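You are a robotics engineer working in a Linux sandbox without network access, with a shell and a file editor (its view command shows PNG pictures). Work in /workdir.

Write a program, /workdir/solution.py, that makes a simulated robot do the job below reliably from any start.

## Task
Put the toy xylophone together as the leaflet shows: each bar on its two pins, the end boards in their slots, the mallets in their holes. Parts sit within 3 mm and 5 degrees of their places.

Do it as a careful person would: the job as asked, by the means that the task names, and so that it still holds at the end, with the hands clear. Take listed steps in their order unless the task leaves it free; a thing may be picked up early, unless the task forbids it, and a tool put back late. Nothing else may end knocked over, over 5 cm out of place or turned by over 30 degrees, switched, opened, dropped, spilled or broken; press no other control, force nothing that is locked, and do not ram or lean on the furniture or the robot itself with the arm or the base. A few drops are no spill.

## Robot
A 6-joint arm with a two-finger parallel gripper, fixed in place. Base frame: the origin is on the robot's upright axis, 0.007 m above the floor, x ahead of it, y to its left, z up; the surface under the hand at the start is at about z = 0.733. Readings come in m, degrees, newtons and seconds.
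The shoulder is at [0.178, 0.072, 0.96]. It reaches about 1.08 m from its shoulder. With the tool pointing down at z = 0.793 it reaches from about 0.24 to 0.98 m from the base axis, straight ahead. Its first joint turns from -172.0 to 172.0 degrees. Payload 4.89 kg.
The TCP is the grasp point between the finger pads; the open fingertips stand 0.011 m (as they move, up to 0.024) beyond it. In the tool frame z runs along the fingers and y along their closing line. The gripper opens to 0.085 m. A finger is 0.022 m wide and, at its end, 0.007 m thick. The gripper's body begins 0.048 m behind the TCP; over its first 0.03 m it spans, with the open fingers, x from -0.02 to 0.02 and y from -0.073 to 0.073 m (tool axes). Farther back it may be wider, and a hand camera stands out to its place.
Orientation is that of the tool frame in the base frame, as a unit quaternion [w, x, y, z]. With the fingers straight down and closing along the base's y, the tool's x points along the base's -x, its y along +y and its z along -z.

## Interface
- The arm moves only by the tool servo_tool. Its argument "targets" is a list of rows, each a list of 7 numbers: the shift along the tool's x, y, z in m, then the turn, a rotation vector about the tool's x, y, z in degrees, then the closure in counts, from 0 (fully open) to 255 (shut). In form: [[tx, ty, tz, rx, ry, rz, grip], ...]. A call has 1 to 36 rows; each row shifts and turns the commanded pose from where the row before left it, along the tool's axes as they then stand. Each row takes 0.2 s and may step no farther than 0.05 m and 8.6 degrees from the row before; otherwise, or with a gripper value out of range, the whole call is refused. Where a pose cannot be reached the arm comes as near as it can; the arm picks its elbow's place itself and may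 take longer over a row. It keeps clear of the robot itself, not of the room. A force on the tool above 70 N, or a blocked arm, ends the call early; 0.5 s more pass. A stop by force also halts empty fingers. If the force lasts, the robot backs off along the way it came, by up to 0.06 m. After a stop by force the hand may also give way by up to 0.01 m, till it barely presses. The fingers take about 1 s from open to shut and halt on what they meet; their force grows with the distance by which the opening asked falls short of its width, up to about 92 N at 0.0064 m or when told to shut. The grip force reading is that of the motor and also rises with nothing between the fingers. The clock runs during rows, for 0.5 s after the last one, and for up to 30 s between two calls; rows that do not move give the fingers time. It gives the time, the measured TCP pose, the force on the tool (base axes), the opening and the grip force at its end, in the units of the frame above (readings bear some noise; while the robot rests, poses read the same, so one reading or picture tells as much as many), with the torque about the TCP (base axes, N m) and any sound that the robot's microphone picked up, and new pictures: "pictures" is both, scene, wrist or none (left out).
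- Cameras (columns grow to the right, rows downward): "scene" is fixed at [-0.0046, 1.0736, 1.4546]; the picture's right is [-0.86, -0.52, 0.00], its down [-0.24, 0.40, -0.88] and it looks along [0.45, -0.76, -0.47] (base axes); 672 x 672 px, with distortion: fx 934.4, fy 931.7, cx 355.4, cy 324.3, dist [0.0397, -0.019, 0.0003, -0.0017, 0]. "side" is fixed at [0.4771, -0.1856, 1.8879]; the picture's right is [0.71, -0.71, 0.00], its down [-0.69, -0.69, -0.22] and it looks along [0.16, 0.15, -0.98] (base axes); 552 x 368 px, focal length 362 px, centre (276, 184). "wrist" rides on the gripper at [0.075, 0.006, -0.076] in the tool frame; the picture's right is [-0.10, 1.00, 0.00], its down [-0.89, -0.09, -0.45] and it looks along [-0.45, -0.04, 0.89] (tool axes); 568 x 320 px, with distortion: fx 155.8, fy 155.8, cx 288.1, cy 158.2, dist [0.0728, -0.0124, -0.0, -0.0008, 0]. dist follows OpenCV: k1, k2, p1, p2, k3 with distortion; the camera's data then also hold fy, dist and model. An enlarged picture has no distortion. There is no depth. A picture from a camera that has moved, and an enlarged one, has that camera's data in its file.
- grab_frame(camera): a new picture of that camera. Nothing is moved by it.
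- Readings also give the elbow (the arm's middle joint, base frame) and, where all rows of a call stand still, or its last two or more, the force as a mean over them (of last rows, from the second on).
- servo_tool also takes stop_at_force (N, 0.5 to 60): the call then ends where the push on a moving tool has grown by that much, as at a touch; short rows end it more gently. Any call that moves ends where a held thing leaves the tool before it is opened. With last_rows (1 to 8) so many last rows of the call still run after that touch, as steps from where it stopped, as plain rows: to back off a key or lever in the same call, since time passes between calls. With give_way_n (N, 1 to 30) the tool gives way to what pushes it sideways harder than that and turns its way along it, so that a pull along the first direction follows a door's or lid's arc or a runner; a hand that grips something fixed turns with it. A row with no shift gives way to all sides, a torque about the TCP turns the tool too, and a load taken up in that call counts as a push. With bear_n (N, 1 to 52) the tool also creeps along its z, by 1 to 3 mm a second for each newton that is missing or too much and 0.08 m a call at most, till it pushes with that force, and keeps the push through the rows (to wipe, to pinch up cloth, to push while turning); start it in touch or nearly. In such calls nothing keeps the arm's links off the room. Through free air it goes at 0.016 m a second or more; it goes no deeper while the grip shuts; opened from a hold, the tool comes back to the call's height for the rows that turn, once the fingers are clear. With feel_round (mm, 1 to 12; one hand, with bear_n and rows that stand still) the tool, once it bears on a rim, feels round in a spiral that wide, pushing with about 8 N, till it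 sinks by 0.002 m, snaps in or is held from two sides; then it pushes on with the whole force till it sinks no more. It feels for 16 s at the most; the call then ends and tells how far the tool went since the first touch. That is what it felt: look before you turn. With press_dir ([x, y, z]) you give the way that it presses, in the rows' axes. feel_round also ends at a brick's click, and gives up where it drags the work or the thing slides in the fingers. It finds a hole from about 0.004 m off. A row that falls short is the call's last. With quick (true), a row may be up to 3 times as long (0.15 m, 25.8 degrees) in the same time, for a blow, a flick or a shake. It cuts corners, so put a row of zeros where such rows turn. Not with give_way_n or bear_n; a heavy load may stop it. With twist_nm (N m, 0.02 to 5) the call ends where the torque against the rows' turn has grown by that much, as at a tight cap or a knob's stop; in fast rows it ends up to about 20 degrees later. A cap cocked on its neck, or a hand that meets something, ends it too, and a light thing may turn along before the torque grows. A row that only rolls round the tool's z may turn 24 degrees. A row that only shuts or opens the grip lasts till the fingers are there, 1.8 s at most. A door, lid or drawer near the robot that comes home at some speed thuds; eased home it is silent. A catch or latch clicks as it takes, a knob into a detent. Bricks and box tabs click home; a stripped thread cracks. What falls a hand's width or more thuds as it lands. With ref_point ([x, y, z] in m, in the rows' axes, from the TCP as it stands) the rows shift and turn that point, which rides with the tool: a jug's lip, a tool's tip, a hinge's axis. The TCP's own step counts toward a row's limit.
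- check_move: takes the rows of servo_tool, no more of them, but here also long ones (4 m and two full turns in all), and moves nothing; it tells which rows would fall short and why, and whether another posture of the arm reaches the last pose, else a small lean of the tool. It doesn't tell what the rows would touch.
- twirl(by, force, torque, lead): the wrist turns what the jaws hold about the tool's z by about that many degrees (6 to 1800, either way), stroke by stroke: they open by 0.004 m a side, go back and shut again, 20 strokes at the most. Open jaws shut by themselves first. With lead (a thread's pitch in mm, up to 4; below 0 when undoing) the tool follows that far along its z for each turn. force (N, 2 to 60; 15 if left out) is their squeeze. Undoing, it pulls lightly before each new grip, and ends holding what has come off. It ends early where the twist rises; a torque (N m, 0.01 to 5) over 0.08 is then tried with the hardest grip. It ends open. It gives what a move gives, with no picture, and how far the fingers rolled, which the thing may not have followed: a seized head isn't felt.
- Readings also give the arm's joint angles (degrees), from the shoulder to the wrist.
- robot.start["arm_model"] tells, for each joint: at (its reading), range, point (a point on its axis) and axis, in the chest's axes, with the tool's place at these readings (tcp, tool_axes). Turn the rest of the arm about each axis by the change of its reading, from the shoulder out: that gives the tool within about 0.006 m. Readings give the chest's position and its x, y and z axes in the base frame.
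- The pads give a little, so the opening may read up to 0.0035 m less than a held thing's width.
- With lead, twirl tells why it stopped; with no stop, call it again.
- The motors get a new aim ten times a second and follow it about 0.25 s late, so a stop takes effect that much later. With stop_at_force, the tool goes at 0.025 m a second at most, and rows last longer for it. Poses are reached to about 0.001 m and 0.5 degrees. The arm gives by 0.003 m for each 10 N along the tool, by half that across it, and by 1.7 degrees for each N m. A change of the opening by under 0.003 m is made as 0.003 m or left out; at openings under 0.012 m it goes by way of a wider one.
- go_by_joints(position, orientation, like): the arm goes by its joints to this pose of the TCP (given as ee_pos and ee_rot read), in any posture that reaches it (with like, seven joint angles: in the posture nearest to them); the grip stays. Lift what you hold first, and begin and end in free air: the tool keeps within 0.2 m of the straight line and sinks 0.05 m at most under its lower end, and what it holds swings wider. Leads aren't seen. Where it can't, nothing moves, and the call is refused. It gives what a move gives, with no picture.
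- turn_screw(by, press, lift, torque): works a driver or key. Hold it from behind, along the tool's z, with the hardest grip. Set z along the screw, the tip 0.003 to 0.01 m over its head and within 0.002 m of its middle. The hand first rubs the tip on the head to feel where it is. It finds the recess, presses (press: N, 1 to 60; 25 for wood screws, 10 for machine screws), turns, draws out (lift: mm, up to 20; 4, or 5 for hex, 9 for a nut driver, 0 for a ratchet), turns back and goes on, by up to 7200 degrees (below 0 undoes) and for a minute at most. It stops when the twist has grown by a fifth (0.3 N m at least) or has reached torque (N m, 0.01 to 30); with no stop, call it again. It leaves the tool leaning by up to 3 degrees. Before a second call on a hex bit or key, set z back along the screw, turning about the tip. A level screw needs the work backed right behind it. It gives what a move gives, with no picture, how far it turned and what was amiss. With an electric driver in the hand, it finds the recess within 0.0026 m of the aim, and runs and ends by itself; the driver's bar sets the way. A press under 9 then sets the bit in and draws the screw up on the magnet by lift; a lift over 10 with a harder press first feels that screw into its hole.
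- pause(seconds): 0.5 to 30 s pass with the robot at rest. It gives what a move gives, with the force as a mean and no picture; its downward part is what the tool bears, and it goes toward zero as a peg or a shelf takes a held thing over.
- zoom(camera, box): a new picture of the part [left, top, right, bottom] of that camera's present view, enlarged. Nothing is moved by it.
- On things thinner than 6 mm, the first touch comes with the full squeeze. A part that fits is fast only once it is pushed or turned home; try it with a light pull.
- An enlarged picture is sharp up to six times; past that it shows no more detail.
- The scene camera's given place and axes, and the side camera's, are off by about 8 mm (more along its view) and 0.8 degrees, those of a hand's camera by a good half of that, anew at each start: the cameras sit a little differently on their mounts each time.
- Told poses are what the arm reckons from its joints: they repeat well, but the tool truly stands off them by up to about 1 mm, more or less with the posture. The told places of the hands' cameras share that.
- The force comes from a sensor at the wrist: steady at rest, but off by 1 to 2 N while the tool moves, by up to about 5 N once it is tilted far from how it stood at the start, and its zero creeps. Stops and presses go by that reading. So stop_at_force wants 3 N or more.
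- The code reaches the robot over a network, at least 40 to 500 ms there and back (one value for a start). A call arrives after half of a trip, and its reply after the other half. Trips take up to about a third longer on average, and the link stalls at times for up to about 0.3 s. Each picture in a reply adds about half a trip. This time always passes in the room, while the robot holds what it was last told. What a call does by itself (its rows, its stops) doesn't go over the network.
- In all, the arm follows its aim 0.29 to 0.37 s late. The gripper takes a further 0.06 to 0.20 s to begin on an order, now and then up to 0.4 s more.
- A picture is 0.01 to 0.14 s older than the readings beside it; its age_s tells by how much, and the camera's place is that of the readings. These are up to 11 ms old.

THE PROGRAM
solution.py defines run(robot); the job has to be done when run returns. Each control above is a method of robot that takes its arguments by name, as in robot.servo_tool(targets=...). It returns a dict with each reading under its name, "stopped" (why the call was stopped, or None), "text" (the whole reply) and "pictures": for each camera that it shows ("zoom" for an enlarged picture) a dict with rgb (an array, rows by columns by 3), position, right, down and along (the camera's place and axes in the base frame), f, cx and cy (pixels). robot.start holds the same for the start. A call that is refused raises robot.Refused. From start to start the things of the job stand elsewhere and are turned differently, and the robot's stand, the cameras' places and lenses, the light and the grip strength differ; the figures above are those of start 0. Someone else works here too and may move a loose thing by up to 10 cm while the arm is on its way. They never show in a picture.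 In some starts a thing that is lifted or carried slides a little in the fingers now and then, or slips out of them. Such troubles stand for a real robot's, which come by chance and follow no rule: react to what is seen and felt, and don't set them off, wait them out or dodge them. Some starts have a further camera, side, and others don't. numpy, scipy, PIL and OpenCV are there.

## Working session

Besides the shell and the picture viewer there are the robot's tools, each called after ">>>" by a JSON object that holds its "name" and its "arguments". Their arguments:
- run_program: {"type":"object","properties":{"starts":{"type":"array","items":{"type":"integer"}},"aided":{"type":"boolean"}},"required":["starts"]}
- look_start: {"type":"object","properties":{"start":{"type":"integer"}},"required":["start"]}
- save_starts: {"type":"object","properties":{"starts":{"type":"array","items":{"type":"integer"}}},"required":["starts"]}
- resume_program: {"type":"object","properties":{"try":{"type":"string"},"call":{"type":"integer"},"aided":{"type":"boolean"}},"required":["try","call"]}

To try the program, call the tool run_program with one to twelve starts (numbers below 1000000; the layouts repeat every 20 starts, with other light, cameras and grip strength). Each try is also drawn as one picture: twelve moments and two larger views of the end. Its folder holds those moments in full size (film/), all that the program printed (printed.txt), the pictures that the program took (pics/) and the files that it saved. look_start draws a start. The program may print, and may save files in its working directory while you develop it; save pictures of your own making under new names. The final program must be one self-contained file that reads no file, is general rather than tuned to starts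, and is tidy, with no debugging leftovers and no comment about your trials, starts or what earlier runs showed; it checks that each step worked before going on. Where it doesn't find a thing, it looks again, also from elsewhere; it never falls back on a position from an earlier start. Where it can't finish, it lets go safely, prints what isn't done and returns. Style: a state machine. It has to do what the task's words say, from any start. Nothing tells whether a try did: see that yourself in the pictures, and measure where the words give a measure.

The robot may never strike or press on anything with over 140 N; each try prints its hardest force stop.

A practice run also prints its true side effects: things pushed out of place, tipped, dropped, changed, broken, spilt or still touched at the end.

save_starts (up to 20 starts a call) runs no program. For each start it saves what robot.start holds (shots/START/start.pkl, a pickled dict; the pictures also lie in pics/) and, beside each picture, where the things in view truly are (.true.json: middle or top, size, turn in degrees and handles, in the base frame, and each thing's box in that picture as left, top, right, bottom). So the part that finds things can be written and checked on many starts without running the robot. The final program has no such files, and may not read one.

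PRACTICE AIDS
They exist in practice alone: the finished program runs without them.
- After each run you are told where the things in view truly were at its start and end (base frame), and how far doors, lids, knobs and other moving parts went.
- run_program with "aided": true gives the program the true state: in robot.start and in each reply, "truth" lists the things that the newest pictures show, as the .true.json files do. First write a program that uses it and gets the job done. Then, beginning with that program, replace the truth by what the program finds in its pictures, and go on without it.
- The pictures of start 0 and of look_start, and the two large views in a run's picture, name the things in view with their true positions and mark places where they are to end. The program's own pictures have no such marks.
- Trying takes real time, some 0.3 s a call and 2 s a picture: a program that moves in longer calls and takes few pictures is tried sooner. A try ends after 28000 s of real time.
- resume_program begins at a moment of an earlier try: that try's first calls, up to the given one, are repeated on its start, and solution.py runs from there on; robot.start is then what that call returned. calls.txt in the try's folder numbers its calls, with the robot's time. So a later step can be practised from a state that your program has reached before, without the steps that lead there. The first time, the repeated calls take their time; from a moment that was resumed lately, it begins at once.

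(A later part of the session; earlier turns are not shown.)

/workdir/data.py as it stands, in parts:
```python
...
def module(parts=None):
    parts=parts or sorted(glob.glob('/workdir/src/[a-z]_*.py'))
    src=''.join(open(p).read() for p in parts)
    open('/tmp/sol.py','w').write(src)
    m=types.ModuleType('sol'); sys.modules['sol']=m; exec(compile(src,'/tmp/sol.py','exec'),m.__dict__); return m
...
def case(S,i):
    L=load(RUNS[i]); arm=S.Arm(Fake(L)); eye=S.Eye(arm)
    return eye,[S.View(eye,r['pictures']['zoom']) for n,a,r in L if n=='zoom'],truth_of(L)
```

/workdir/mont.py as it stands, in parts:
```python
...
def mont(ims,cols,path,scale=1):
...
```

```bash
cd /workdir && ls && wc -l src/*.py && cat src/a_head.py src/b_arm.py src/c_eye.py
```

```text
base.py
data.py
g0.pkl
g1.pkl
logs.py
measure.py
measure2.py
mont.py
ortho.py
pics
runs
shots
solution.py
src
start0
t1.py
t2.py
truthlib.py
v
   81 src/a_head.py
   69 src/b_arm.py
   86 src/c_eye.py
   19 src/collect.py
  205 src/d_shapes.py
  163 src/e_fit.py
   17 src/recorder.py
  640 total
"""Puts the toy xylophone together: eight bars, two end boards, two mallets.

Everything is measured with the hand camera, by fitting edge models of the parts to
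enlarged pictures. Poses are 4x4 matrices in the base frame; lengths are in metres,
except the kit's own shapes, which are in millimetres at a scale that is measured.
"""
import copy
import itertools

import cv2
import numpy as np
from scipy.optimize import linear_sum_assignment
from scipy.spatial import cKDTree
from scipy.spatial.transform import Rotation

MM = 0.001
UP = np.array([0.0, 0.0, 1.0])


class Trouble(Exception):
    """A step did not work."""


# ------------------------------------------------------------------ geometry

def pose(position=(0, 0, 0), rotation=np.eye(3)):
    matrix = np.eye(4)
    matrix[:3, :3], matrix[:3, 3] = rotation, position
    return matrix


def turn(x=0.0, y=0.0, z=0.0):
    """Rotation matrix of a rotation vector in degrees."""
    return cv2.Rodrigues(np.radians([x, y, z]))[0]


def turn_of(rotation):
    return Rotation.from_matrix(rotation[:3, :3]).as_rotvec(degrees=True)


def inverse(frame):
    return pose(-frame[:3, :3].T @ frame[:3, 3], frame[:3, :3].T)


def carry(frame, points):
    return np.asarray(points, float) @ frame[:3, :3].T + frame[:3, 3]


def shifted(frame, offset):
    return pose(frame[:3, 3] + offset, frame[:3, :3])


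def unit(vector):
    return vector / np.maximum(np.linalg.norm(vector, axis=-1, keepdims=True), 1e-12)


def wrap(angle, period=360.0):
    return (angle + period / 2) % period - period / 2


def heading(vector):
    return np.degrees(np.arctan2(vector[1], vector[0]))


def angle_between(a, b):
    return np.degrees(np.arccos(np.clip(unit(a) @ unit(b), -1, 1)))


def hand_rotation(yaw, lean=(0.0, 0.0)):
    """Fingers down, camera looking toward yaw, the tips leaned toward base x and y."""
    return turn(lean[1], -lean[0]) @ turn(z=yaw) @ np.diag([-1.0, 1.0, -1.0])


def hand_angles(frame):
    """Yaw and lean of a hand pose, the yaw on the branch that the wrist can take."""
    fingers = frame[:3, 2]
    lean = unit(fingers[:2]) * angle_between(fingers, -UP)
    yaw = heading(-turn(lean[1], -lean[0]).T @ frame[:3, 0])
    middle = heading(frame[:3, 3]) - 12
    return np.array([middle + wrap(yaw - middle), *lean])


# ------------------------------------------------------------------ the arm

FULL_OPENING = 0.0853


def finger_reach(opening):
    """How far the fingertips stand beyond the TCP; they swing on 57 mm links."""
    return -0.0332 + np.sqrt(0.0571 ** 2 - (opening / 2 - 0.0058) ** 2)


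class Arm:
    """Moves the hand through absolute poses and keeps the latest readings."""

    def __init__(self, robot):
        self.robot = robot
        self.reading = robot.start
        self.aim = self.hand
        self.closure = 0

    @property
    def hand(self):
        w, x, y, z = self.reading["ee_rot"]
        return pose(self.reading["ee_pos"], Rotation.from_quat([x, y, z, w]).as_matrix())

    @property
    def opening(self):
        return self.reading["grip_width"]

    def send(self, rows, **options):
        """Runs rows; tells whether they ran to their end."""
        targets = [[*map(float, row), self.closure] for row in rows]
        self.reading = self.robot.servo_tool(targets=targets, **options)
        for row in rows:
            self.aim = self.aim @ pose(row[:3], turn(*row[3:]))
        hand = self.hand
        if self.reading["stopped"]:
            self.aim = hand
            return False
        # The motors take their aim in coarse steps: the true aim lies this near the hand.
        offset = np.clip(self.aim[:3, 3] - hand[:3, 3], -0.7 * MM, 0.7 * MM)
        twist = np.clip(turn_of(self.aim @ inverse(hand)), -0.35, 0.35)
        self.aim = pose(hand[:3, 3] + offset, turn(*twist) @ hand[:3, :3])
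        return True

    def path(self, goals, step):
        poses, start = [], self.aim
        for goal in goals:
            way = goal[:3, 3] - start[:3, 3]
            first, last = hand_angles(start), hand_angles(goal)
            count = int(max(np.linalg.norm(way) / step, np.abs(last - first).sum() / 8)) + 1
            for share in np.arange(1, count + 1) / count:
                yaw, *lean = first + share * (last - first)
                poses.append(pose(start[:3, 3] + share * way, hand_rotation(yaw, lean)))
            start = goal
        return poses

    def move(self, *goals, step=0.04, **options):
        """Goes through the goals on straight lines; tells whether nothing stopped it."""
        poses = [self.aim] + self.path(goals, step)
        steps = [inverse(a) @ b for a, b in zip(poses, poses[1:])]
        rows = [[*s[:3, 3], *turn_of(s)] for s in steps] + [[0] * 6] * 2
        return all(self.send(rows[i:i + 36], **options) for i in range(0, len(rows), 36))

    def set_opening(self, opening, wait=True):
        self.closure = int(np.clip(round(255 * (1 - opening / FULL_OPENING)), 0, 255))
        if wait:
            self.send([[0] * 6])


# ------------------------------------------------------------------ the hand camera

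def camera_pose(picture):
    axes = np.column_stack([picture["right"], picture["down"], picture["along"]])
    return pose(picture["position"], Rotation.from_matrix(axes).as_matrix())


class View:
    """An enlarged picture of the hand camera, which is free of distortion."""

    def __init__(self, eye, picture):
        self.eye = eye
        self.rgb = np.asarray(picture["rgb"], np.uint8)
        self.told = camera_pose(picture)
        self.focal = picture["f"]
        self.centre = np.array([picture["cx"], picture["cy"]]) - 0.5
        self.size = np.array(self.rgb.shape[1::-1])
        lab = cv2.cvtColor(self.rgb.astype(np.float32) / 255, cv2.COLOR_RGB2Lab)
        self.lab = cv2.GaussianBlur(lab, (0, 0), 0.7)

    @property
    def camera(self):
        return self.told @ self.eye.correction

    @property
    def hand(self):
        return self.told @ inverse(self.eye.told_mount)

    def pixels(self, local):
        return local[..., :2] / np.maximum(local[..., 2:], 0.01) * self.focal + self.centre

    def project(self, points):
        return self.pixels(carry(inverse(self.camera), points))

    def shows(self, pixels, margin=3):
        return np.all((pixels > margin) & (pixels < self.size - 1 - margin), axis=-1)

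    def rays(self, pixels):
        plane = (np.asarray(pixels, float) - self.centre) / self.focal
        return unit(np.concatenate([plane, np.ones_like(plane[..., :1])], -1)) @ self.camera[:3, :3].T

    def on_level(self, pixels, height):
        """Where the pixels' rays meet a level plane."""
        rays, origin = self.rays(pixels), self.camera[:3, 3]
        return origin + rays * (height - origin[2]) / np.minimum(rays[..., 2:], -0.05)


class Eye:
    """Takes views, and holds the measured error of the camera's told mount."""

    def __init__(self, arm):
        self.arm = arm
        self.lens = arm.robot.grab_frame(camera="wrist")["pictures"]["wrist"]
        self.told_mount = inverse(arm.hand) @ camera_pose(self.lens)
        self.correction = np.eye(4)

    @property
    def mount(self):
        return self.told_mount @ self.correction

    def stand(self, target, distance, rotation):
        """The hand pose that has the target this far from the camera, clear of the fingers."""
        sight = self.mount[:3, 3] + distance * unit(np.array([-0.25, 0.0, 1.0]))
        return pose(target - rotation @ sight, rotation)

    def look(self, points):
        """A view that takes in these points, as far as the camera sees them."""
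        lens = self.lens
        local = carry(inverse(self.arm.hand @ self.mount), points)
        plane = np.clip(local[:, :2] / np.maximum(local[:, 2:], 0.01), [-1.4, -1.0], [1.4, 1.0])
        k1, k2 = lens.get("dist", (0, 0))[:2]
        radius = np.minimum((plane ** 2).sum(1, keepdims=True), 2.0)
        pixels = plane * (1 + k1 * radius + k2 * radius ** 2) * lens["f"] + [lens["cx"], lens["cy"]]
        size = np.array(lens["rgb"].shape[1::-1])
        low, high = np.clip([pixels.min(0) - 2, pixels.max(0) + 2], 0, size)
        half = np.maximum(high - low, size / 6) / 2
        middle = np.clip((low + high) / 2, half, size - half)
        box = [int(round(value)) for value in (*(middle - half), *(middle + half))]
        return View(self, self.arm.robot.zoom(camera="wrist", box=box)["pictures"]["zoom"])

    def look_ahead(self):
        """A wide view of all that lies in front of the fingers."""
        corners = self.mount[:3, 3] + np.array([[0.16, 0, 1], [-0.75, 0, 1]])
        return self.look(carry(self.arm.hand, corners))
```

```bash
cd /workdir && cat src/d_shapes.py src/e_fit.py
```

```text
# ------------------------------------------------------------------ shapes, in millimetres
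# An edge sample is a row: point (3), tangent (3), kind.

CREASE, OUTLINE, HOLE = 0, 1, 2
PLATE_TOP, FELT_TOP, END_TOP, PIN_TOP = 24.0, 63.5, 69.8, 86.0
SLOT_X, SOCKET_X, SOCKET_Y, SOCKET_DEPTH = 143.2, 105.1, 66.0, 20.0
BOARD_PROFILE = np.array([(17, 0), (18, 1), (18, 20), (28.7, 20), (35.3, 33), (33.1, 46.8),
                          (30.3, 55.2), (22.3, 64.2), (13.3, 74.8), (0, 97.6)])


def bar_length(index):
    return 135.0 - 6 * index


def line(start, end, kind=OUTLINE, gap=4.0):
    start, end = np.array(start, float), np.array(end, float)
    count = max(int(np.linalg.norm(end - start) / gap), 1)
    shares = (np.arange(count)[:, None] + 0.7) / (count + 0.4)
    return np.hstack([start + shares * (end - start), np.tile([*unit(end - start), kind], (count, 1))])


def ring(x, y, z, radius, count, kind=OUTLINE):
    angles = np.arange(count) * 2 * np.pi / count
    cos, sin, zero = np.cos(angles), np.sin(angles), np.zeros(count)
    return np.column_stack([x + radius * cos, y + radius * sin, zero + z, -sin, cos, zero, zero + kind])


def rectangle(x, z, half_x, half_y, kind=OUTLINE, gap=4.0):
    corners = [(x + i * half_x, j * half_y, z) for i, j in ((-1, -1), (1, -1), (1, 1), (-1, 1))]
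    return np.vstack([line(corners[i - 1], corners[i], kind, gap) for i in range(4)])


def rod(eye, x, y, radius, bottom, top, gap=4.0):
    """The two sides of an upright cylinder as seen from the eye."""
    side = radius * unit(np.array([y - eye[1], eye[0] - x, 0.0]))
    return np.vstack([line(sign * side + (x, y, bottom), sign * side + (x, y, top), gap=gap)
                      for sign in (-1, 1)])


def hidden(points, eye, boxes):
    """Which points lie behind any of the boxes, each given by two corners."""
    way = (eye - points)[:, None] + 1e-9
    first = (boxes[:, 0] + 0.6 - points[:, None]) / way
    second = (boxes[:, 1] - 0.6 - points[:, None]) / way
    enter = np.maximum(np.minimum(first, second).max(2), 0)
    return (enter < np.minimum(np.maximum(first, second).min(2), 1)).any(1)


def block(x, y, half_x, half_y, bottom, top):
    return [(x - half_x, y - half_y, bottom), (x + half_x, y + half_y, top)]


class Prism:
    """Edges of an anticlockwise profile in x and z, drawn out along y."""

    def __init__(self, profile, half, gap):
        corners = np.insert(np.array(profile, float), 1, 0, axis=1)
        ways = unit(np.roll(corners, -1, 0) - corners)
        across = np.array([0.0, 1.0, 0.0])
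        walls = np.cross(across, ways)
        edges, faces = [], []
        for i, (start, end) in enumerate(zip(corners, np.roll(corners, -1, 0))):
            pieces = [(start + half * s, end + half * s, s) for s in (across, -across)]
            if np.cross(ways[i], ways[i - 1])[1] > 0:
                pieces.append((start - half * across, start + half * across, walls[i - 1]))
            for a, b, other in pieces:
                edges.append(line(a, b, gap=gap if other[1] else gap / 2))
                faces += [(walls[i], other)] * len(edges[-1])
        self.edges, self.faces = np.vstack(edges), np.array(faces)

    def seen_from(self, eye):
        facing = (np.einsum("nfk,nk->nf", self.faces, eye - self.edges[:, :3]) > 0).sum(1)
        edges = self.edges.copy()
        edges[facing == 2, 6] = CREASE
        return edges[facing > 0]


class Thing:
    """Something of known shape, with its pose and its size in metres per model millimetre."""

    boxes = np.zeros((0, 2, 3))

    def __init__(self, frame, size):
        self.frame = frame
        self.size = np.ones(3) * size
        self.support = 0.0

    def at(self, frame):
        twin = copy.copy(self)
        twin.frame = frame
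        return twin

    def place(self, points):
        return carry(self.frame, np.asarray(points, float) * self.size)

    def local(self, points):
        return carry(inverse(self.frame), points) / self.size

    @property
    def corners(self):
        bounds = np.column_stack([self.boxes[:, 0].min(0), self.boxes[:, 1].max(0)])
        return self.place(list(itertools.product(*bounds)))

    @property
    def middle(self):
        return self.corners.mean(0)

    def surface(self):
        """Points on the tops and the sides of its boxes."""
        points = []
        for low, high in self.boxes:
            axes = [np.linspace(a, b, int((b - a) / 6) + 2) for a, b in zip(low, high)]
            grid = np.stack(np.meshgrid(*axes), -1).reshape(-1, 3)
            points.append(grid[(grid[:, :2] == low[:2]).any(1) | (grid == high).any(1)])
        return self.place(np.vstack(points))

    def edges(self, eye):
        raise NotImplementedError


class Body(Thing):
    pins = [((i - 3.5) * 30, side * 0.28 * bar_length(i)) for i in range(8) for side in (-1, 1)]
    boxes = np.array(
        [block(0, 0, 130, 80, 0, PLATE_TOP)]
        + [block(x, 0, 43, 40 - 0.056 * x, PLATE_TOP, FELT_TOP) for x in (-86, 0, 86)]
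        + [block(x, 0, 15, half, 46, END_TOP) for x, half in ((-SLOT_X, 45.6), (SLOT_X, 29.8))]
        + [block(x, y, 2, 2, FELT_TOP, PIN_TOP) for x, y in pins])
    level_edges = np.vstack(
        [rectangle(0, PLATE_TOP, 130, 80, gap=7)]
        + [rectangle(x, END_TOP, 14.9, half) for x, half in ((-SLOT_X, 45.6), (SLOT_X, 29.8))]
        + [rectangle(x, END_TOP, 4.6, 18.75, HOLE, 3) for x in (-SLOT_X, SLOT_X)]
        + [ring(SOCKET_X, y, PLATE_TOP, 5.45, 16, HOLE) for y in (-SOCKET_Y, SOCKET_Y)]
        + [line((-120, side * 38.6 + edge, FELT_TOP), (120, side * 25.2 + edge, FELT_TOP), gap=7)
           for side in (-1, 1) for edge in (-4.9, 4.9)])

    def edges(self, eye):
        pins = [rod(eye, x, y, 1.9, FELT_TOP, PIN_TOP - 4, 6) for x, y in self.pins]
        return np.vstack([self.level_edges] + pins)


class Mat(Thing):
    boxes = np.array([block(0, 0, 417, 132, -10.7, 0)])
    level_edges = rectangle(0, 0, 417, 132, gap=8)

    def edges(self, eye):
        return self.level_edges


class Holder(Thing):
    """The block in which an end board and a mallet are supplied."""

    boxes = np.array([block(0, 0, 60, 30, 0, 25)])
    level_edges = rectangle(0, 25, 60, 30)

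    def edges(self, eye):
        return self.level_edges


class Part(Thing):
    """A thing that is to be put on the body."""

    name = ""
    colour = None


class Bar(Part):
    def __init__(self, frame, size, index):
        super().__init__(frame, size)
        self.index = index
        half = bar_length(index) / 2
        self.boxes = np.array([block(0, 0, half, 12, -6, 6)])
        self.prism = Prism([(-half, -5.8), (half, -5.8), (half, 6), (-half, 6)], 12, 4)
        self.holes = np.vstack([ring(x * 0.56 * half, 0, 6, 2.65, 14, HOLE) for x in (-1, 1)])
        self.paint = [(x * half, y, 6) for x in (-0.8, -0.3, 0, 0.3, 0.8) for y in (-5, 5)]

    def edges(self, eye):
        return np.vstack([self.prism.seen_from(eye)] + [self.holes] * int(unit(eye)[2] > 0.3))


class Board(Part):
    name = "end board"
    prism = Prism(np.vstack([BOARD_PROFILE, BOARD_PROFILE[-2::-1] * (-1, 1)]), 4, 3)
    boxes = np.array([block(0, 0, half, 4, bottom, top) for half, bottom, top in (
        (18, 0, 69), (29, 20, 56), (33, 29, 46), (24, 20, 62), (11, 20, 78), (6, 20, 87), (1, 20, 97))])
    paint = [(x, 0, z) for x in (-15, 0, 15) for z in (35, 45, 55)]

    def edges(self, eye):
        return self.prism.seen_from(eye)


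class Mallet(Part):
    name = "mallet"
    boxes = np.array([block(0, 0, 4, 4, 0, 117), block(0, 0, 9.3, 9.3, 116.5, 132),
                      block(0, 0, 12.2, 5, 116.5, 132), block(0, 0, 5, 12.2, 116.5, 132)])
    paint = [(0, 0, z) for z in range(30, 100, 10)]

    def edges(self, eye):
        rims = []
        for z, radius, outward in ((131.5, 12.6, 1), (117, 12.6, -1), (0.5, 4.6, -1)):
            rim = ring(0, 0, z, radius, 28)
            far_side = outward * (eye[2] - z) > 0
            rims.append(rim[(rim[:, :2] @ eye[:2] < radius ** 2) == far_side])
        return np.vstack([rod(eye, 0, 0, 5, 1, 116), rod(eye, 0, 0, 13, 118, 130)] + rims)


# ------------------------------------------------------------------ fitting shapes to views

def sample(image, pixels):
    pixels = np.asarray(pixels, np.float32)
    flat = pixels.reshape(len(pixels), -1, 2)
    values = cv2.remap(image, flat, None, cv2.INTER_LINEAR, borderMode=cv2.BORDER_REPLICATE)
    return values.reshape(*pixels.shape[:-1], -1)


def visible_edges(thing, view, others):
    eye = view.camera[:3, 3]
    edges = thing.edges(thing.local(eye))
    edges = edges[view.shows(view.project(thing.place(edges[:, :3])))]
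    for other in (thing, *others):
        edges = edges[~hidden(other.local(thing.place(edges[:, :3])), other.local(eye), other.boxes)]
    return edges


def match(thing, edges, view, reach):
    """Looks across each edge sample for the picture's edge, about this many metres far.

    Gives the offsets in pixels, the edges' strengths, the reach in pixels, and how the
    offsets change as the samples move in the camera's frame.
    """
    to_camera = inverse(view.camera)
    local = carry(to_camera, thing.place(edges[:, :3]))
    pixels = view.pixels(local)
    along = unit(view.pixels(carry(to_camera, thing.place(edges[:, :3] + 0.1 * edges[:, 3:6]))) - pixels)
    across = along[:, ::-1] * (-1, 1)
    gain = view.focal / np.maximum(local[:, 2], 0.01)
    spread = np.clip(reach * gain, 1.0, 40.0)
    steps = np.arange(-int(2 * spread.max()) - 4, int(2 * spread.max()) + 5)
    grid = (pixels[:, None, None] + steps[:, None, None] * across[:, None, None]
            + np.array([[-1.3], [0], [1.3]]) * along[:, None, None])
    profile = sample(view.lab, grid).mean(2)
    slope = (profile[:, 2:] - profile[:, :-2]) / 2
    strength = np.linalg.norm(slope, axis=2) * ((edges[:, 6:] != HOLE) | (slope[..., 0] > 0))
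    left, peak, right = strength[:, :-2], strength[:, 1:-1], strength[:, 2:]
    offsets = steps[2:-2] + np.clip(0.5 * (left - right) / np.minimum(left - 2 * peak + right, -1e-6), -1, 1)
    peak = np.maximum(peak - 0.5, 0) * ((peak >= left) & (peak > right))
    best = (np.sqrt(peak) * np.exp(-0.5 * (offsets / spread[:, None]) ** 2)).argmax(1)
    rows = np.arange(len(edges))
    depthwise = -(across * local[:, :2]).sum(1) * gain / view.focal
    return (offsets[rows, best], peak[rows, best] * view.shows(pixels), spread,
            np.column_stack([across, depthwise]) * gain[:, None], local)


def fit(thing, views, reaches, others=(), shift=20, tilt=0, yaw=20, stretch=0, scale=0, mount=False):
    """A copy of the thing, moved so that its edges lie on those of the views.

    The search narrows through the reaches (mm). The other arguments say how far it may shift
    (mm) and turn (degrees) about its own axes, stretch along them and scale (shares). With
    mount, the camera's place on the hand is corrected too. The copy's support is the share
    of its edges that were found.
    """
    thing = thing.at(thing.frame)
    ones = np.ones(3)
    leeway = np.concatenate([ones * shift * MM, np.radians([*(ones[:2] * tilt), yaw]), ones * stretch,
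                             [scale], ones * mount * 2 * MM, ones * mount * np.radians(0.25)])
    total, seen = np.zeros(len(leeway)), []
    for number, reach in enumerate(np.repeat(reaches, 2)):
        if number % 4 == 0:
            seen = [(view, visible_edges(thing, view, others)) for view in views]
            seen = [(view, edges) for view, edges in seen if len(edges) >= 12]
        normal, pull = np.eye(len(leeway)), -total
        for view, edges in seen:
            offsets, strength, spread, slope, local = match(thing, edges, view, reach * MM)
            own = slope @ view.camera[:3, :3].T @ thing.frame[:3, :3]
            arms = edges[:, :3] * thing.size
            jacobian = leeway * np.column_stack([own, np.cross(arms, own), arms * own, (arms * own).sum(1),
                                                 -slope, -np.cross(local, slope)])
            weights = np.minimum(strength / 2, 1) / (1 + (2 * offsets / spread) ** 2) / spread
            normal = normal + jacobian.T @ (jacobian * weights[:, None])
            pull = pull + jacobian.T @ (weights * offsets)
        step = np.linalg.solve(normal, pull)
        total += step
        step = step * leeway
        thing.frame = thing.frame @ pose(step[:3], turn(*np.degrees(step[3:6])))
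        thing.size = thing.size * (1 + step[6:9] + step[9])
        if mount:
            eye = views[0].eye
            eye.correction = eye.correction @ pose(step[10:13], turn(*np.degrees(step[13:])))
    thing.support = support(thing, views, others)
    return thing


def support(thing, views, others=(), kinds=(OUTLINE, HOLE)):
    """The share of the thing's edges that the views show where they belong."""
    found = []
    for view in views:
        edges = visible_edges(thing, view, others)
        edges = edges[np.isin(edges[:, 6], kinds)]
        if len(edges):
            offsets, strength, spread, _, _ = match(thing, edges, view, 0.6 * MM)
            found += list((np.abs(offsets) < spread) * np.minimum(strength, 1))
    return float(np.sum(found) / max(len(found), 12))


class Plan:
    """Top views of an area, in which level outlines are searched for."""

    CELL = 2.5 * MM

    def __init__(self, views, low, high):
        self.views = views
        self.low = np.array(low[:2], float)
        self.cells = tuple(int(n) for n in (np.array(high[:2]) - self.low) / self.CELL)
        self.maps = {}

    def top_view(self, view, height):
        """The view's colours laid onto a level plane, and where it has any."""
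        to_camera = inverse(view.camera)
        lens = np.array([[view.focal, 0, view.centre[0]], [0, view.focal, view.centre[1]], [0, 0, 1]])
        warp = lens @ np.column_stack([to_camera[:3, :2] * self.CELL, carry(to_camera, [*self.low, height])])
        flags = cv2.INTER_LINEAR | cv2.WARP_INVERSE_MAP
        inside = cv2.warpPerspective(np.ones(view.lab.shape[:2], np.uint8), warp, self.cells, flags=flags)
        return cv2.warpPerspective(view.lab, warp, self.cells, flags=flags), cv2.erode(inside, np.ones((5, 5)))

    def edge_map(self, height):
        """Edges on which the views agree at this height, as vectors of twice their angle."""
        level = round(height / (4 * MM))
        if level not in self.maps:
            total, count = 0.0, 0.5
            for view in self.views:
                image, inside = self.top_view(view, level * 4 * MM)
                dx, dy = (cv2.Sobel(image, -1, i, 1 - i, scale=0.125) for i in (1, 0))
                xx, yy, xy = (np.einsum("ijk,ijk->ij", a, b) for a, b in ((dx, dx), (dy, dy), (dx, dy)))
                total = total + np.dstack([yy - xx, -2 * xy]) * (inside / (xx + yy + 6))[..., None]
                count = count + inside[..., None].astype(np.float32)
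            self.maps[level] = total / count
        return self.maps[level]

    def sweep(self, thing, yaws, count):
        """The places where the thing's outline fits best, when it is slid and turned level."""
        middle = thing.middle
        edges = thing.edges(thing.local(middle + 10 * UP))
        points, ways = thing.place(edges[:, :3]), edges[:, 3:6] @ thing.frame[:3, :3].T
        level = (np.abs(ways[:, 2]) < 0.3) & (edges[:, 6] != CREASE)
        points, ways = points[level], ways[level]
        pad = int(np.linalg.norm(points - middle, axis=1).max() / self.CELL) + 2
        heights, layers = np.unique(np.round(points[:, 2] / (4 * MM)), return_inverse=True)
        angles = np.radians(np.arange(24) * 15)
        maps = [[np.pad(self.edge_map(height * 4 * MM) @ np.float32([np.cos(a), np.sin(a)]), pad)
                 for a in angles] for height in heights]
        columns, rows = self.cells
        best, best_yaw = np.zeros((2, rows, columns), np.float32)
        for yaw in yaws:
            cells = np.round((points - middle) @ turn(z=yaw).T / self.CELL).astype(int) + pad
            bins = np.round((heading(ways.T) + yaw) / 7.5).astype(int) % 24
            score = np.zeros_like(best)
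            for (column, row, _), layer, direction in zip(cells, layers, bins):
                score += maps[layer][direction][row:row + rows, column:column + columns]
            best_yaw[score > best] = yaw
            best = np.maximum(best, score)
        peaks = np.argwhere((best == cv2.dilate(best, np.ones((11, 11)))) & (best > 0))
        found = []
        for row, column in sorted(peaks, key=lambda peak: -best[tuple(peak)])[:count]:
            spot = [*(self.low + self.CELL * np.array([column, row])), middle[2]]
            found.append(thing.at(pose(spot, turn(z=best_yaw[row, column])) @ shifted(thing.frame, -middle)))
            found[-1].support = best[row, column] / len(points)
        return found
```

```bash
cd /workdir && cat data.py logs.py t2.py src/collect.py src/recorder.py mont.py truthlib.py
```

```text
import glob,types,numpy as np,cv2,sys
from logs import *
from mont import mont
def module(parts=None):
    parts=parts or sorted(glob.glob('/workdir/src/[a-z]_*.py'))
    src=''.join(open(p).read() for p in parts)
    open('/tmp/sol.py','w').write(src)
    m=types.ModuleType('sol'); sys.modules['sol']=m; exec(compile(src,'/tmp/sol.py','exec'),m.__dict__); return m
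RUNS=sorted(glob.glob('/workdir/runs/00[67]_*'),key=lambda d:int(d.split('start')[1])%20)
class Fake:
    def __init__(s,L): s.start=L[0][2]; s.L=L
    def grab_frame(s,**k): return s.L[1][2]
def case(S,i):
    L=load(RUNS[i]); arm=S.Arm(Fake(L)); eye=S.Eye(arm)
    return eye,[S.View(eye,r['pictures']['zoom']) for n,a,r in L if n=='zoom'],truth_of(L)
import pickle,glob,cv2,numpy as np,os
def load(d):
    if not os.path.isdir(str(d)): d=sorted(glob.glob(f'/workdir/runs/{int(d):03d}_*'))[0]
    out=[]
    with open(d+'/log.pkl','rb') as f:
        while True:
            try: out.append(pickle.load(f))
            except EOFError: break
    files=sorted((f for f in glob.glob(d+'/pics/*.png') if not os.path.basename(f).startswith('000_')),key=lambda f:int(os.path.basename(f).split('_')[0]))
    k=0
    for name,a,r in out:
        for c,p in r['pictures'].items():
            if name=='start': p['rgb']=cv2.imdecode(p['rgb'],1)
            else:
                assert c in files[k],(c,files[k]); p['rgb']=cv2.imread(files[k])[...,::-1].copy(); p['file']=files[k]; k+=1
    return out
def truth_of(log):
    T={}
    for n,a,r in log:
        for t in r.get('truth') or []: T[t['name'],tuple(np.round(t['centre'],1)) if 'bar' not in t['name'] else 0]=t
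    return list(T.values())
from data import *
import time
S=module(); MM=1e-3
for i in range(20):
    eye,V,T=case(S,i); t0=time.time()
    tb=[t for t in T if 'body' in t['name']][0]; tm=[t for t in T if 'felt' in t['name']][0]
    plan=S.Plan(V[:16],(0.3,-0.5),(1.05,0.5))
    g=[]
    for z in (0.744,0.752,0.76):
        for s in (0.94,1,1.06):
            g+=plan.sweep(S.Body(S.pose((0,0,z)),s*MM),range(0,360,3),2)
    g.sort(key=lambda t:-t.support); t1=time.time()
    b=g[0]; sc=[round(float(x.support),2) for x in g[:18:3]]
    vs=[v for v in V[:16] if v.shows(v.project(b.middle))]
    b=S.fit(b,vs,(6,4,3,2,1),scale=.1,mount=True); s1=b.support; t2=time.time()
    b=S.fit(b,vs+V[16:22],(8,6,4,3,2,1,0.6,0.6),scale=.1,mount=True)
    print(i,sc,len(vs),'%.2f %.2f'%(s1,b.support),np.round((b.frame[:3,3]-[*tb['centre'][:2],tb['foot_top_z'][0]])*1e3,1),'%.1f'%(S.heading(b.frame[:3,0])-tb['yaw']),'%.4f'%(b.size[0]*316/tb['size'][0]),np.round(eye.correction[:3,3]*1e3,1),np.round(S.turn_of(eye.correction),2),'t %.1f %.1f %.1f'%(t1-t0,t2-t1,time.time()-t2),np.round(np.array(tm['size'])/b.size[0]),tm['size'])
def run(robot):
    robot=_Recorder(robot)
    arm=Arm(robot); eye=Eye(arm)
    b=[t for t in robot.start['truth'] if 'body' in t['name']][0]
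    arm.move(pose([*arm.hand[:2,3],1.12],hand_rotation(0)))
    for i,(x,lean) in enumerate(((0.42,0),(0.55,0),(0.68,0),(0.78,8))):
        for y in (-0.42,-0.14,0.14,0.42)[::(-1)**i]:
            G=pose([x,y,1.12],hand_rotation(0,(lean,0)))
            arm.move(G); eye.look_ahead()
            if np.abs(arm.hand[:3,3]-G[:3,3]).max()>0.0015: print(x,y,np.round(arm.hand[:3,3]-G[:3,3],4))
    c=np.array(b['centre']); F=pose(c,turn(z=b['yaw']))
    pts=carry(F,np.array(list(itertools.product((-.5,.5),repeat=3)))*b['size']*[1,1,.6])
    y=b['yaw']+90
    for yaw,lean,d in ((0,(0,30),.30),(80,(0,0),.33),(0,(25,0),.26),(-80,(0,0),.33),(0,(0,-30),.30),(0,(0,0),.22)):
        G=eye.stand(c,d,hand_rotation(y+yaw,lean))
        arm.move(G); eye.look(pts)
        if np.abs(arm.hand[:3,3]-G[:3,3]).max()>0.0015: print(yaw,lean,np.round(arm.hand[:3,3]-G[:3,3],4))
    arm.set_opening(0.04)
    eye.look(carry(arm.hand,np.array(list(itertools.product((-.012,.012),(-.03,.03),(-.018,.025))))))

import pickle as _pickle
class _Recorder:
    def __init__(s, robot):
        s._r = robot; s.start = robot.start; s.Refused = robot.Refused
        s._f = open('log.pkl', 'wb'); s._n = 0
        s._put('start', {}, robot.start)
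    def _put(s, name, args, reply):
        r = dict(reply)
        r['pictures'] = {c: {**p, 'rgb': cv2.imencode('.png', np.asarray(p['rgb']))[1] if name == 'start' else None} for c, p in (reply.get('pictures') or {}).items()}
        _pickle.dump((name, args, r), s._f); s._f.flush()
    def __getattr__(s, name):
        def call(**k):
            r = getattr(s._r, name)(**k); s._n += 1; s._put(name, k, r)
            if r.get('truth'): s.truth = r['truth']
            return r
        return call
import cv2,numpy as np
def mont(ims,cols,path,scale=1):
    h=max(i.shape[0] for i in ims); w=max(i.shape[1] for i in ims)
    rows=(len(ims)+cols-1)//cols
    M=np.zeros((rows*h,cols*w,3),np.uint8)
    for k,i in enumerate(ims):
        if i.ndim==2: i=np.dstack([i]*3)
        M[k//cols*h:k//cols*h+i.shape[0],k%cols*w:k%cols*w+i.shape[1]]=i
    if scale!=1: M=cv2.resize(M,None,fx=scale,fy=scale,interpolation=cv2.INTER_AREA if scale<1 else cv2.INTER_CUBIC)
    cv2.imwrite(path,M[...,::-1])
import json,pickle,os
def truth(i):
    out={}
    for c in ('scene','wrist','side'):
        p=f'/workdir/shots/{i}/pics/000_{c}.true.json'
        if os.path.exists(p):
            for t in json.load(open(p))['things']:
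                out[(t['name'],tuple(t['centre']))]=t
    return list(out.values())
def start(i): return pickle.load(open(f'/workdir/shots/{i}/start.pkl','rb'))
```

View /workdir/start0/pics/000_scene.png

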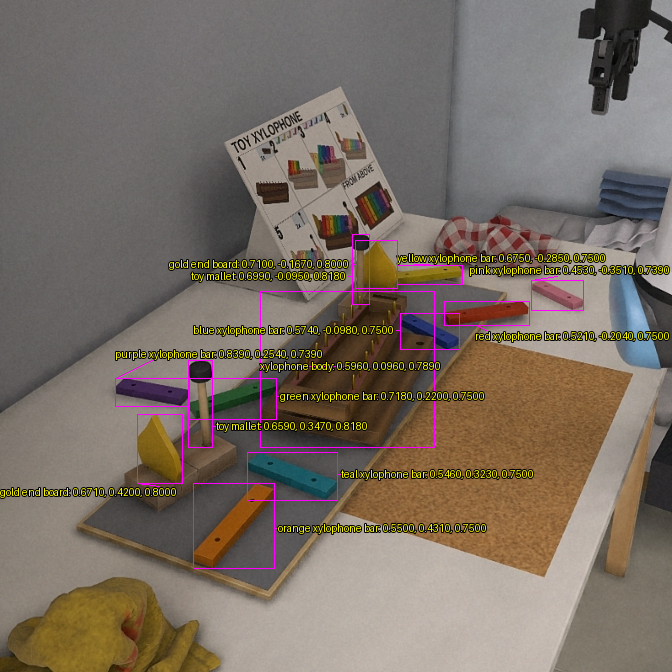

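```bash
cd /workdir && cat > t3.py <<'E'
from data import *
S=module()
eye,V,T=case(S,14)
print([v.rgb.shape for v in V[:3]],V[0].focal)
mont([v.rgb for v in V[:16]],4,'v/a.png',0.8)
for t in T: print(t)
E
python3 t3.py
```

```text
[(319, 568, 3), (319, 568, 3), (319, 568, 3)] 339.5
{'name': 'xylophone body', 'centre': [0.664, -0.159, 0.783], 'size': [0.302, 0.153, 0.082], 'yaw': -93.0, 'tilt': 0, 'foot_top_z': [0.742, 0.824]}
{'name': 'red xylophone bar', 'centre': [0.562, -0.607, 0.737], 'size': [0.023, 0.129, 0.011], 'yaw': 87.0, 'tilt': 0, 'foot_top_z': [0.731, 0.743]}
{'name': 'orange xylophone bar', 'centre': [0.543, 0.273, 0.737], 'size': [0.023, 0.123, 0.011], 'yaw': -65.0, 'tilt': 0, 'foot_top_z': [0.731, 0.743]}
{'name': 'yellow xylophone bar', 'centre': [0.629, 0.059, 0.748], 'size': [0.023, 0.118, 0.011], 'yaw': -141.0, 'tilt': 0, 'foot_top_z': [0.742, 0.753]}
{'name': 'green xylophone bar', 'centre': [0.549, -0.491, 0.748], 'size': [0.023, 0.112, 0.011], 'yaw': 133.0, 'tilt': 0, 'foot_top_z': [0.742, 0.753]}
{'name': 'teal xylophone bar', 'centre': [0.808, 0.187, 0.748], 'size': [0.023, 0.106, 0.011], 'yaw': -85.0, 'tilt': 0, 'foot_top_z': [0.742, 0.753]}
{'name': 'blue xylophone bar', 'centre': [0.591, -0.342, 0.748], 'size': [0.023, 0.1, 0.011], 'yaw': -96.0, 'tilt': 0, 'foot_top_z': [0.742, 0.753]}
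{'name': 'purple xylophone bar', 'centre': [0.805, -0.072, 0.748], 'size': [0.023, 0.095, 0.011], 'yaw': -4.0, 'tilt': 0, 'foot_top_z': [0.742, 0.753]}
{'name': 'pink xylophone bar', 'centre': [0.758, -0.52, 0.748], 'size': [0.023, 0.089, 0.011], 'yaw': 76.0, 'tilt': 0, 'foot_top_z': [0.742, 0.753]}
{'name': 'gold end board', 'centre': [0.779, 0.05, 0.794], 'size': [0.008, 0.068, 0.094], 'yaw': -79.0, 'tilt': 0, 'foot_top_z': [0.747, 0.84]}
{'name': 'toy mallet', 'centre': [0.766, 0.116, 0.81], 'size': [0.025, 0.025, 0.126], 'yaw': -177.0, 'tilt': 0, 'foot_top_z': [0.747, 0.873]}
{'name': 'gold end board', 'centre': [0.743, -0.441, 0.794], 'size': [0.008, 0.068, 0.094], 'yaw': -121.0, 'tilt': 0, 'foot_top_z': [0.747, 0.84]}
{'name': 'toy mallet', 'centre': [0.778, -0.383, 0.81], 'size': [0.025, 0.025, 0.126], 'yaw': 55.0, 'tilt': 0, 'foot_top_z': [0.747, 0.873]}
{'name': 'grey felt board', 'centre': [0.697, -0.161, 0.737], 'size': [0.776, 0.261, 0.011], 'yaw': -93.0, 'tilt': 0, 'foot_top_z': [0.731, 0.742]}
{'name': 'yellow t-shirt', 'centre': [0.7, 0.408, 0.763], 'corners': [[0.643, 0.31, 0.735], [0.82, 0.448, 0.739], [0.75, 0.504, 0.733], [0.597, 0.343, 0.735]], 'top_z': 0.842, 'own_corners': [[0.7, 0.328, 0.733], [0.696, 0.401, 0.733], [0.801, 0.451, 0.732], [0.62, 0.357, 0.732]], 'lies_open': 0.21, 'neck': [0.727, 0.49, 0.736]}
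{'name': 'holding block', 'centre': [0.773, 0.078, 0.754], 'size': [0.115, 0.057, 0.024], 'yaw': 101.0, 'tilt': 0, 'foot_top_z': [0.742, 0.766]}
{'name': 'holding block', 'centre': [0.758, -0.416, 0.754], 'size': [0.115, 0.057, 0.024], 'yaw': 59.0, 'tilt': 0, 'foot_top_z': [0.742, 0.766]}
{'name': 'xylophone leaflet', 'centre': [0.936, -0.605, 0.864], 'size': [0.42, 0.193, 0.265], 'yaw': -95.0, 'tilt': 0, 'foot_top_z': [0.731, 0.997]}
```

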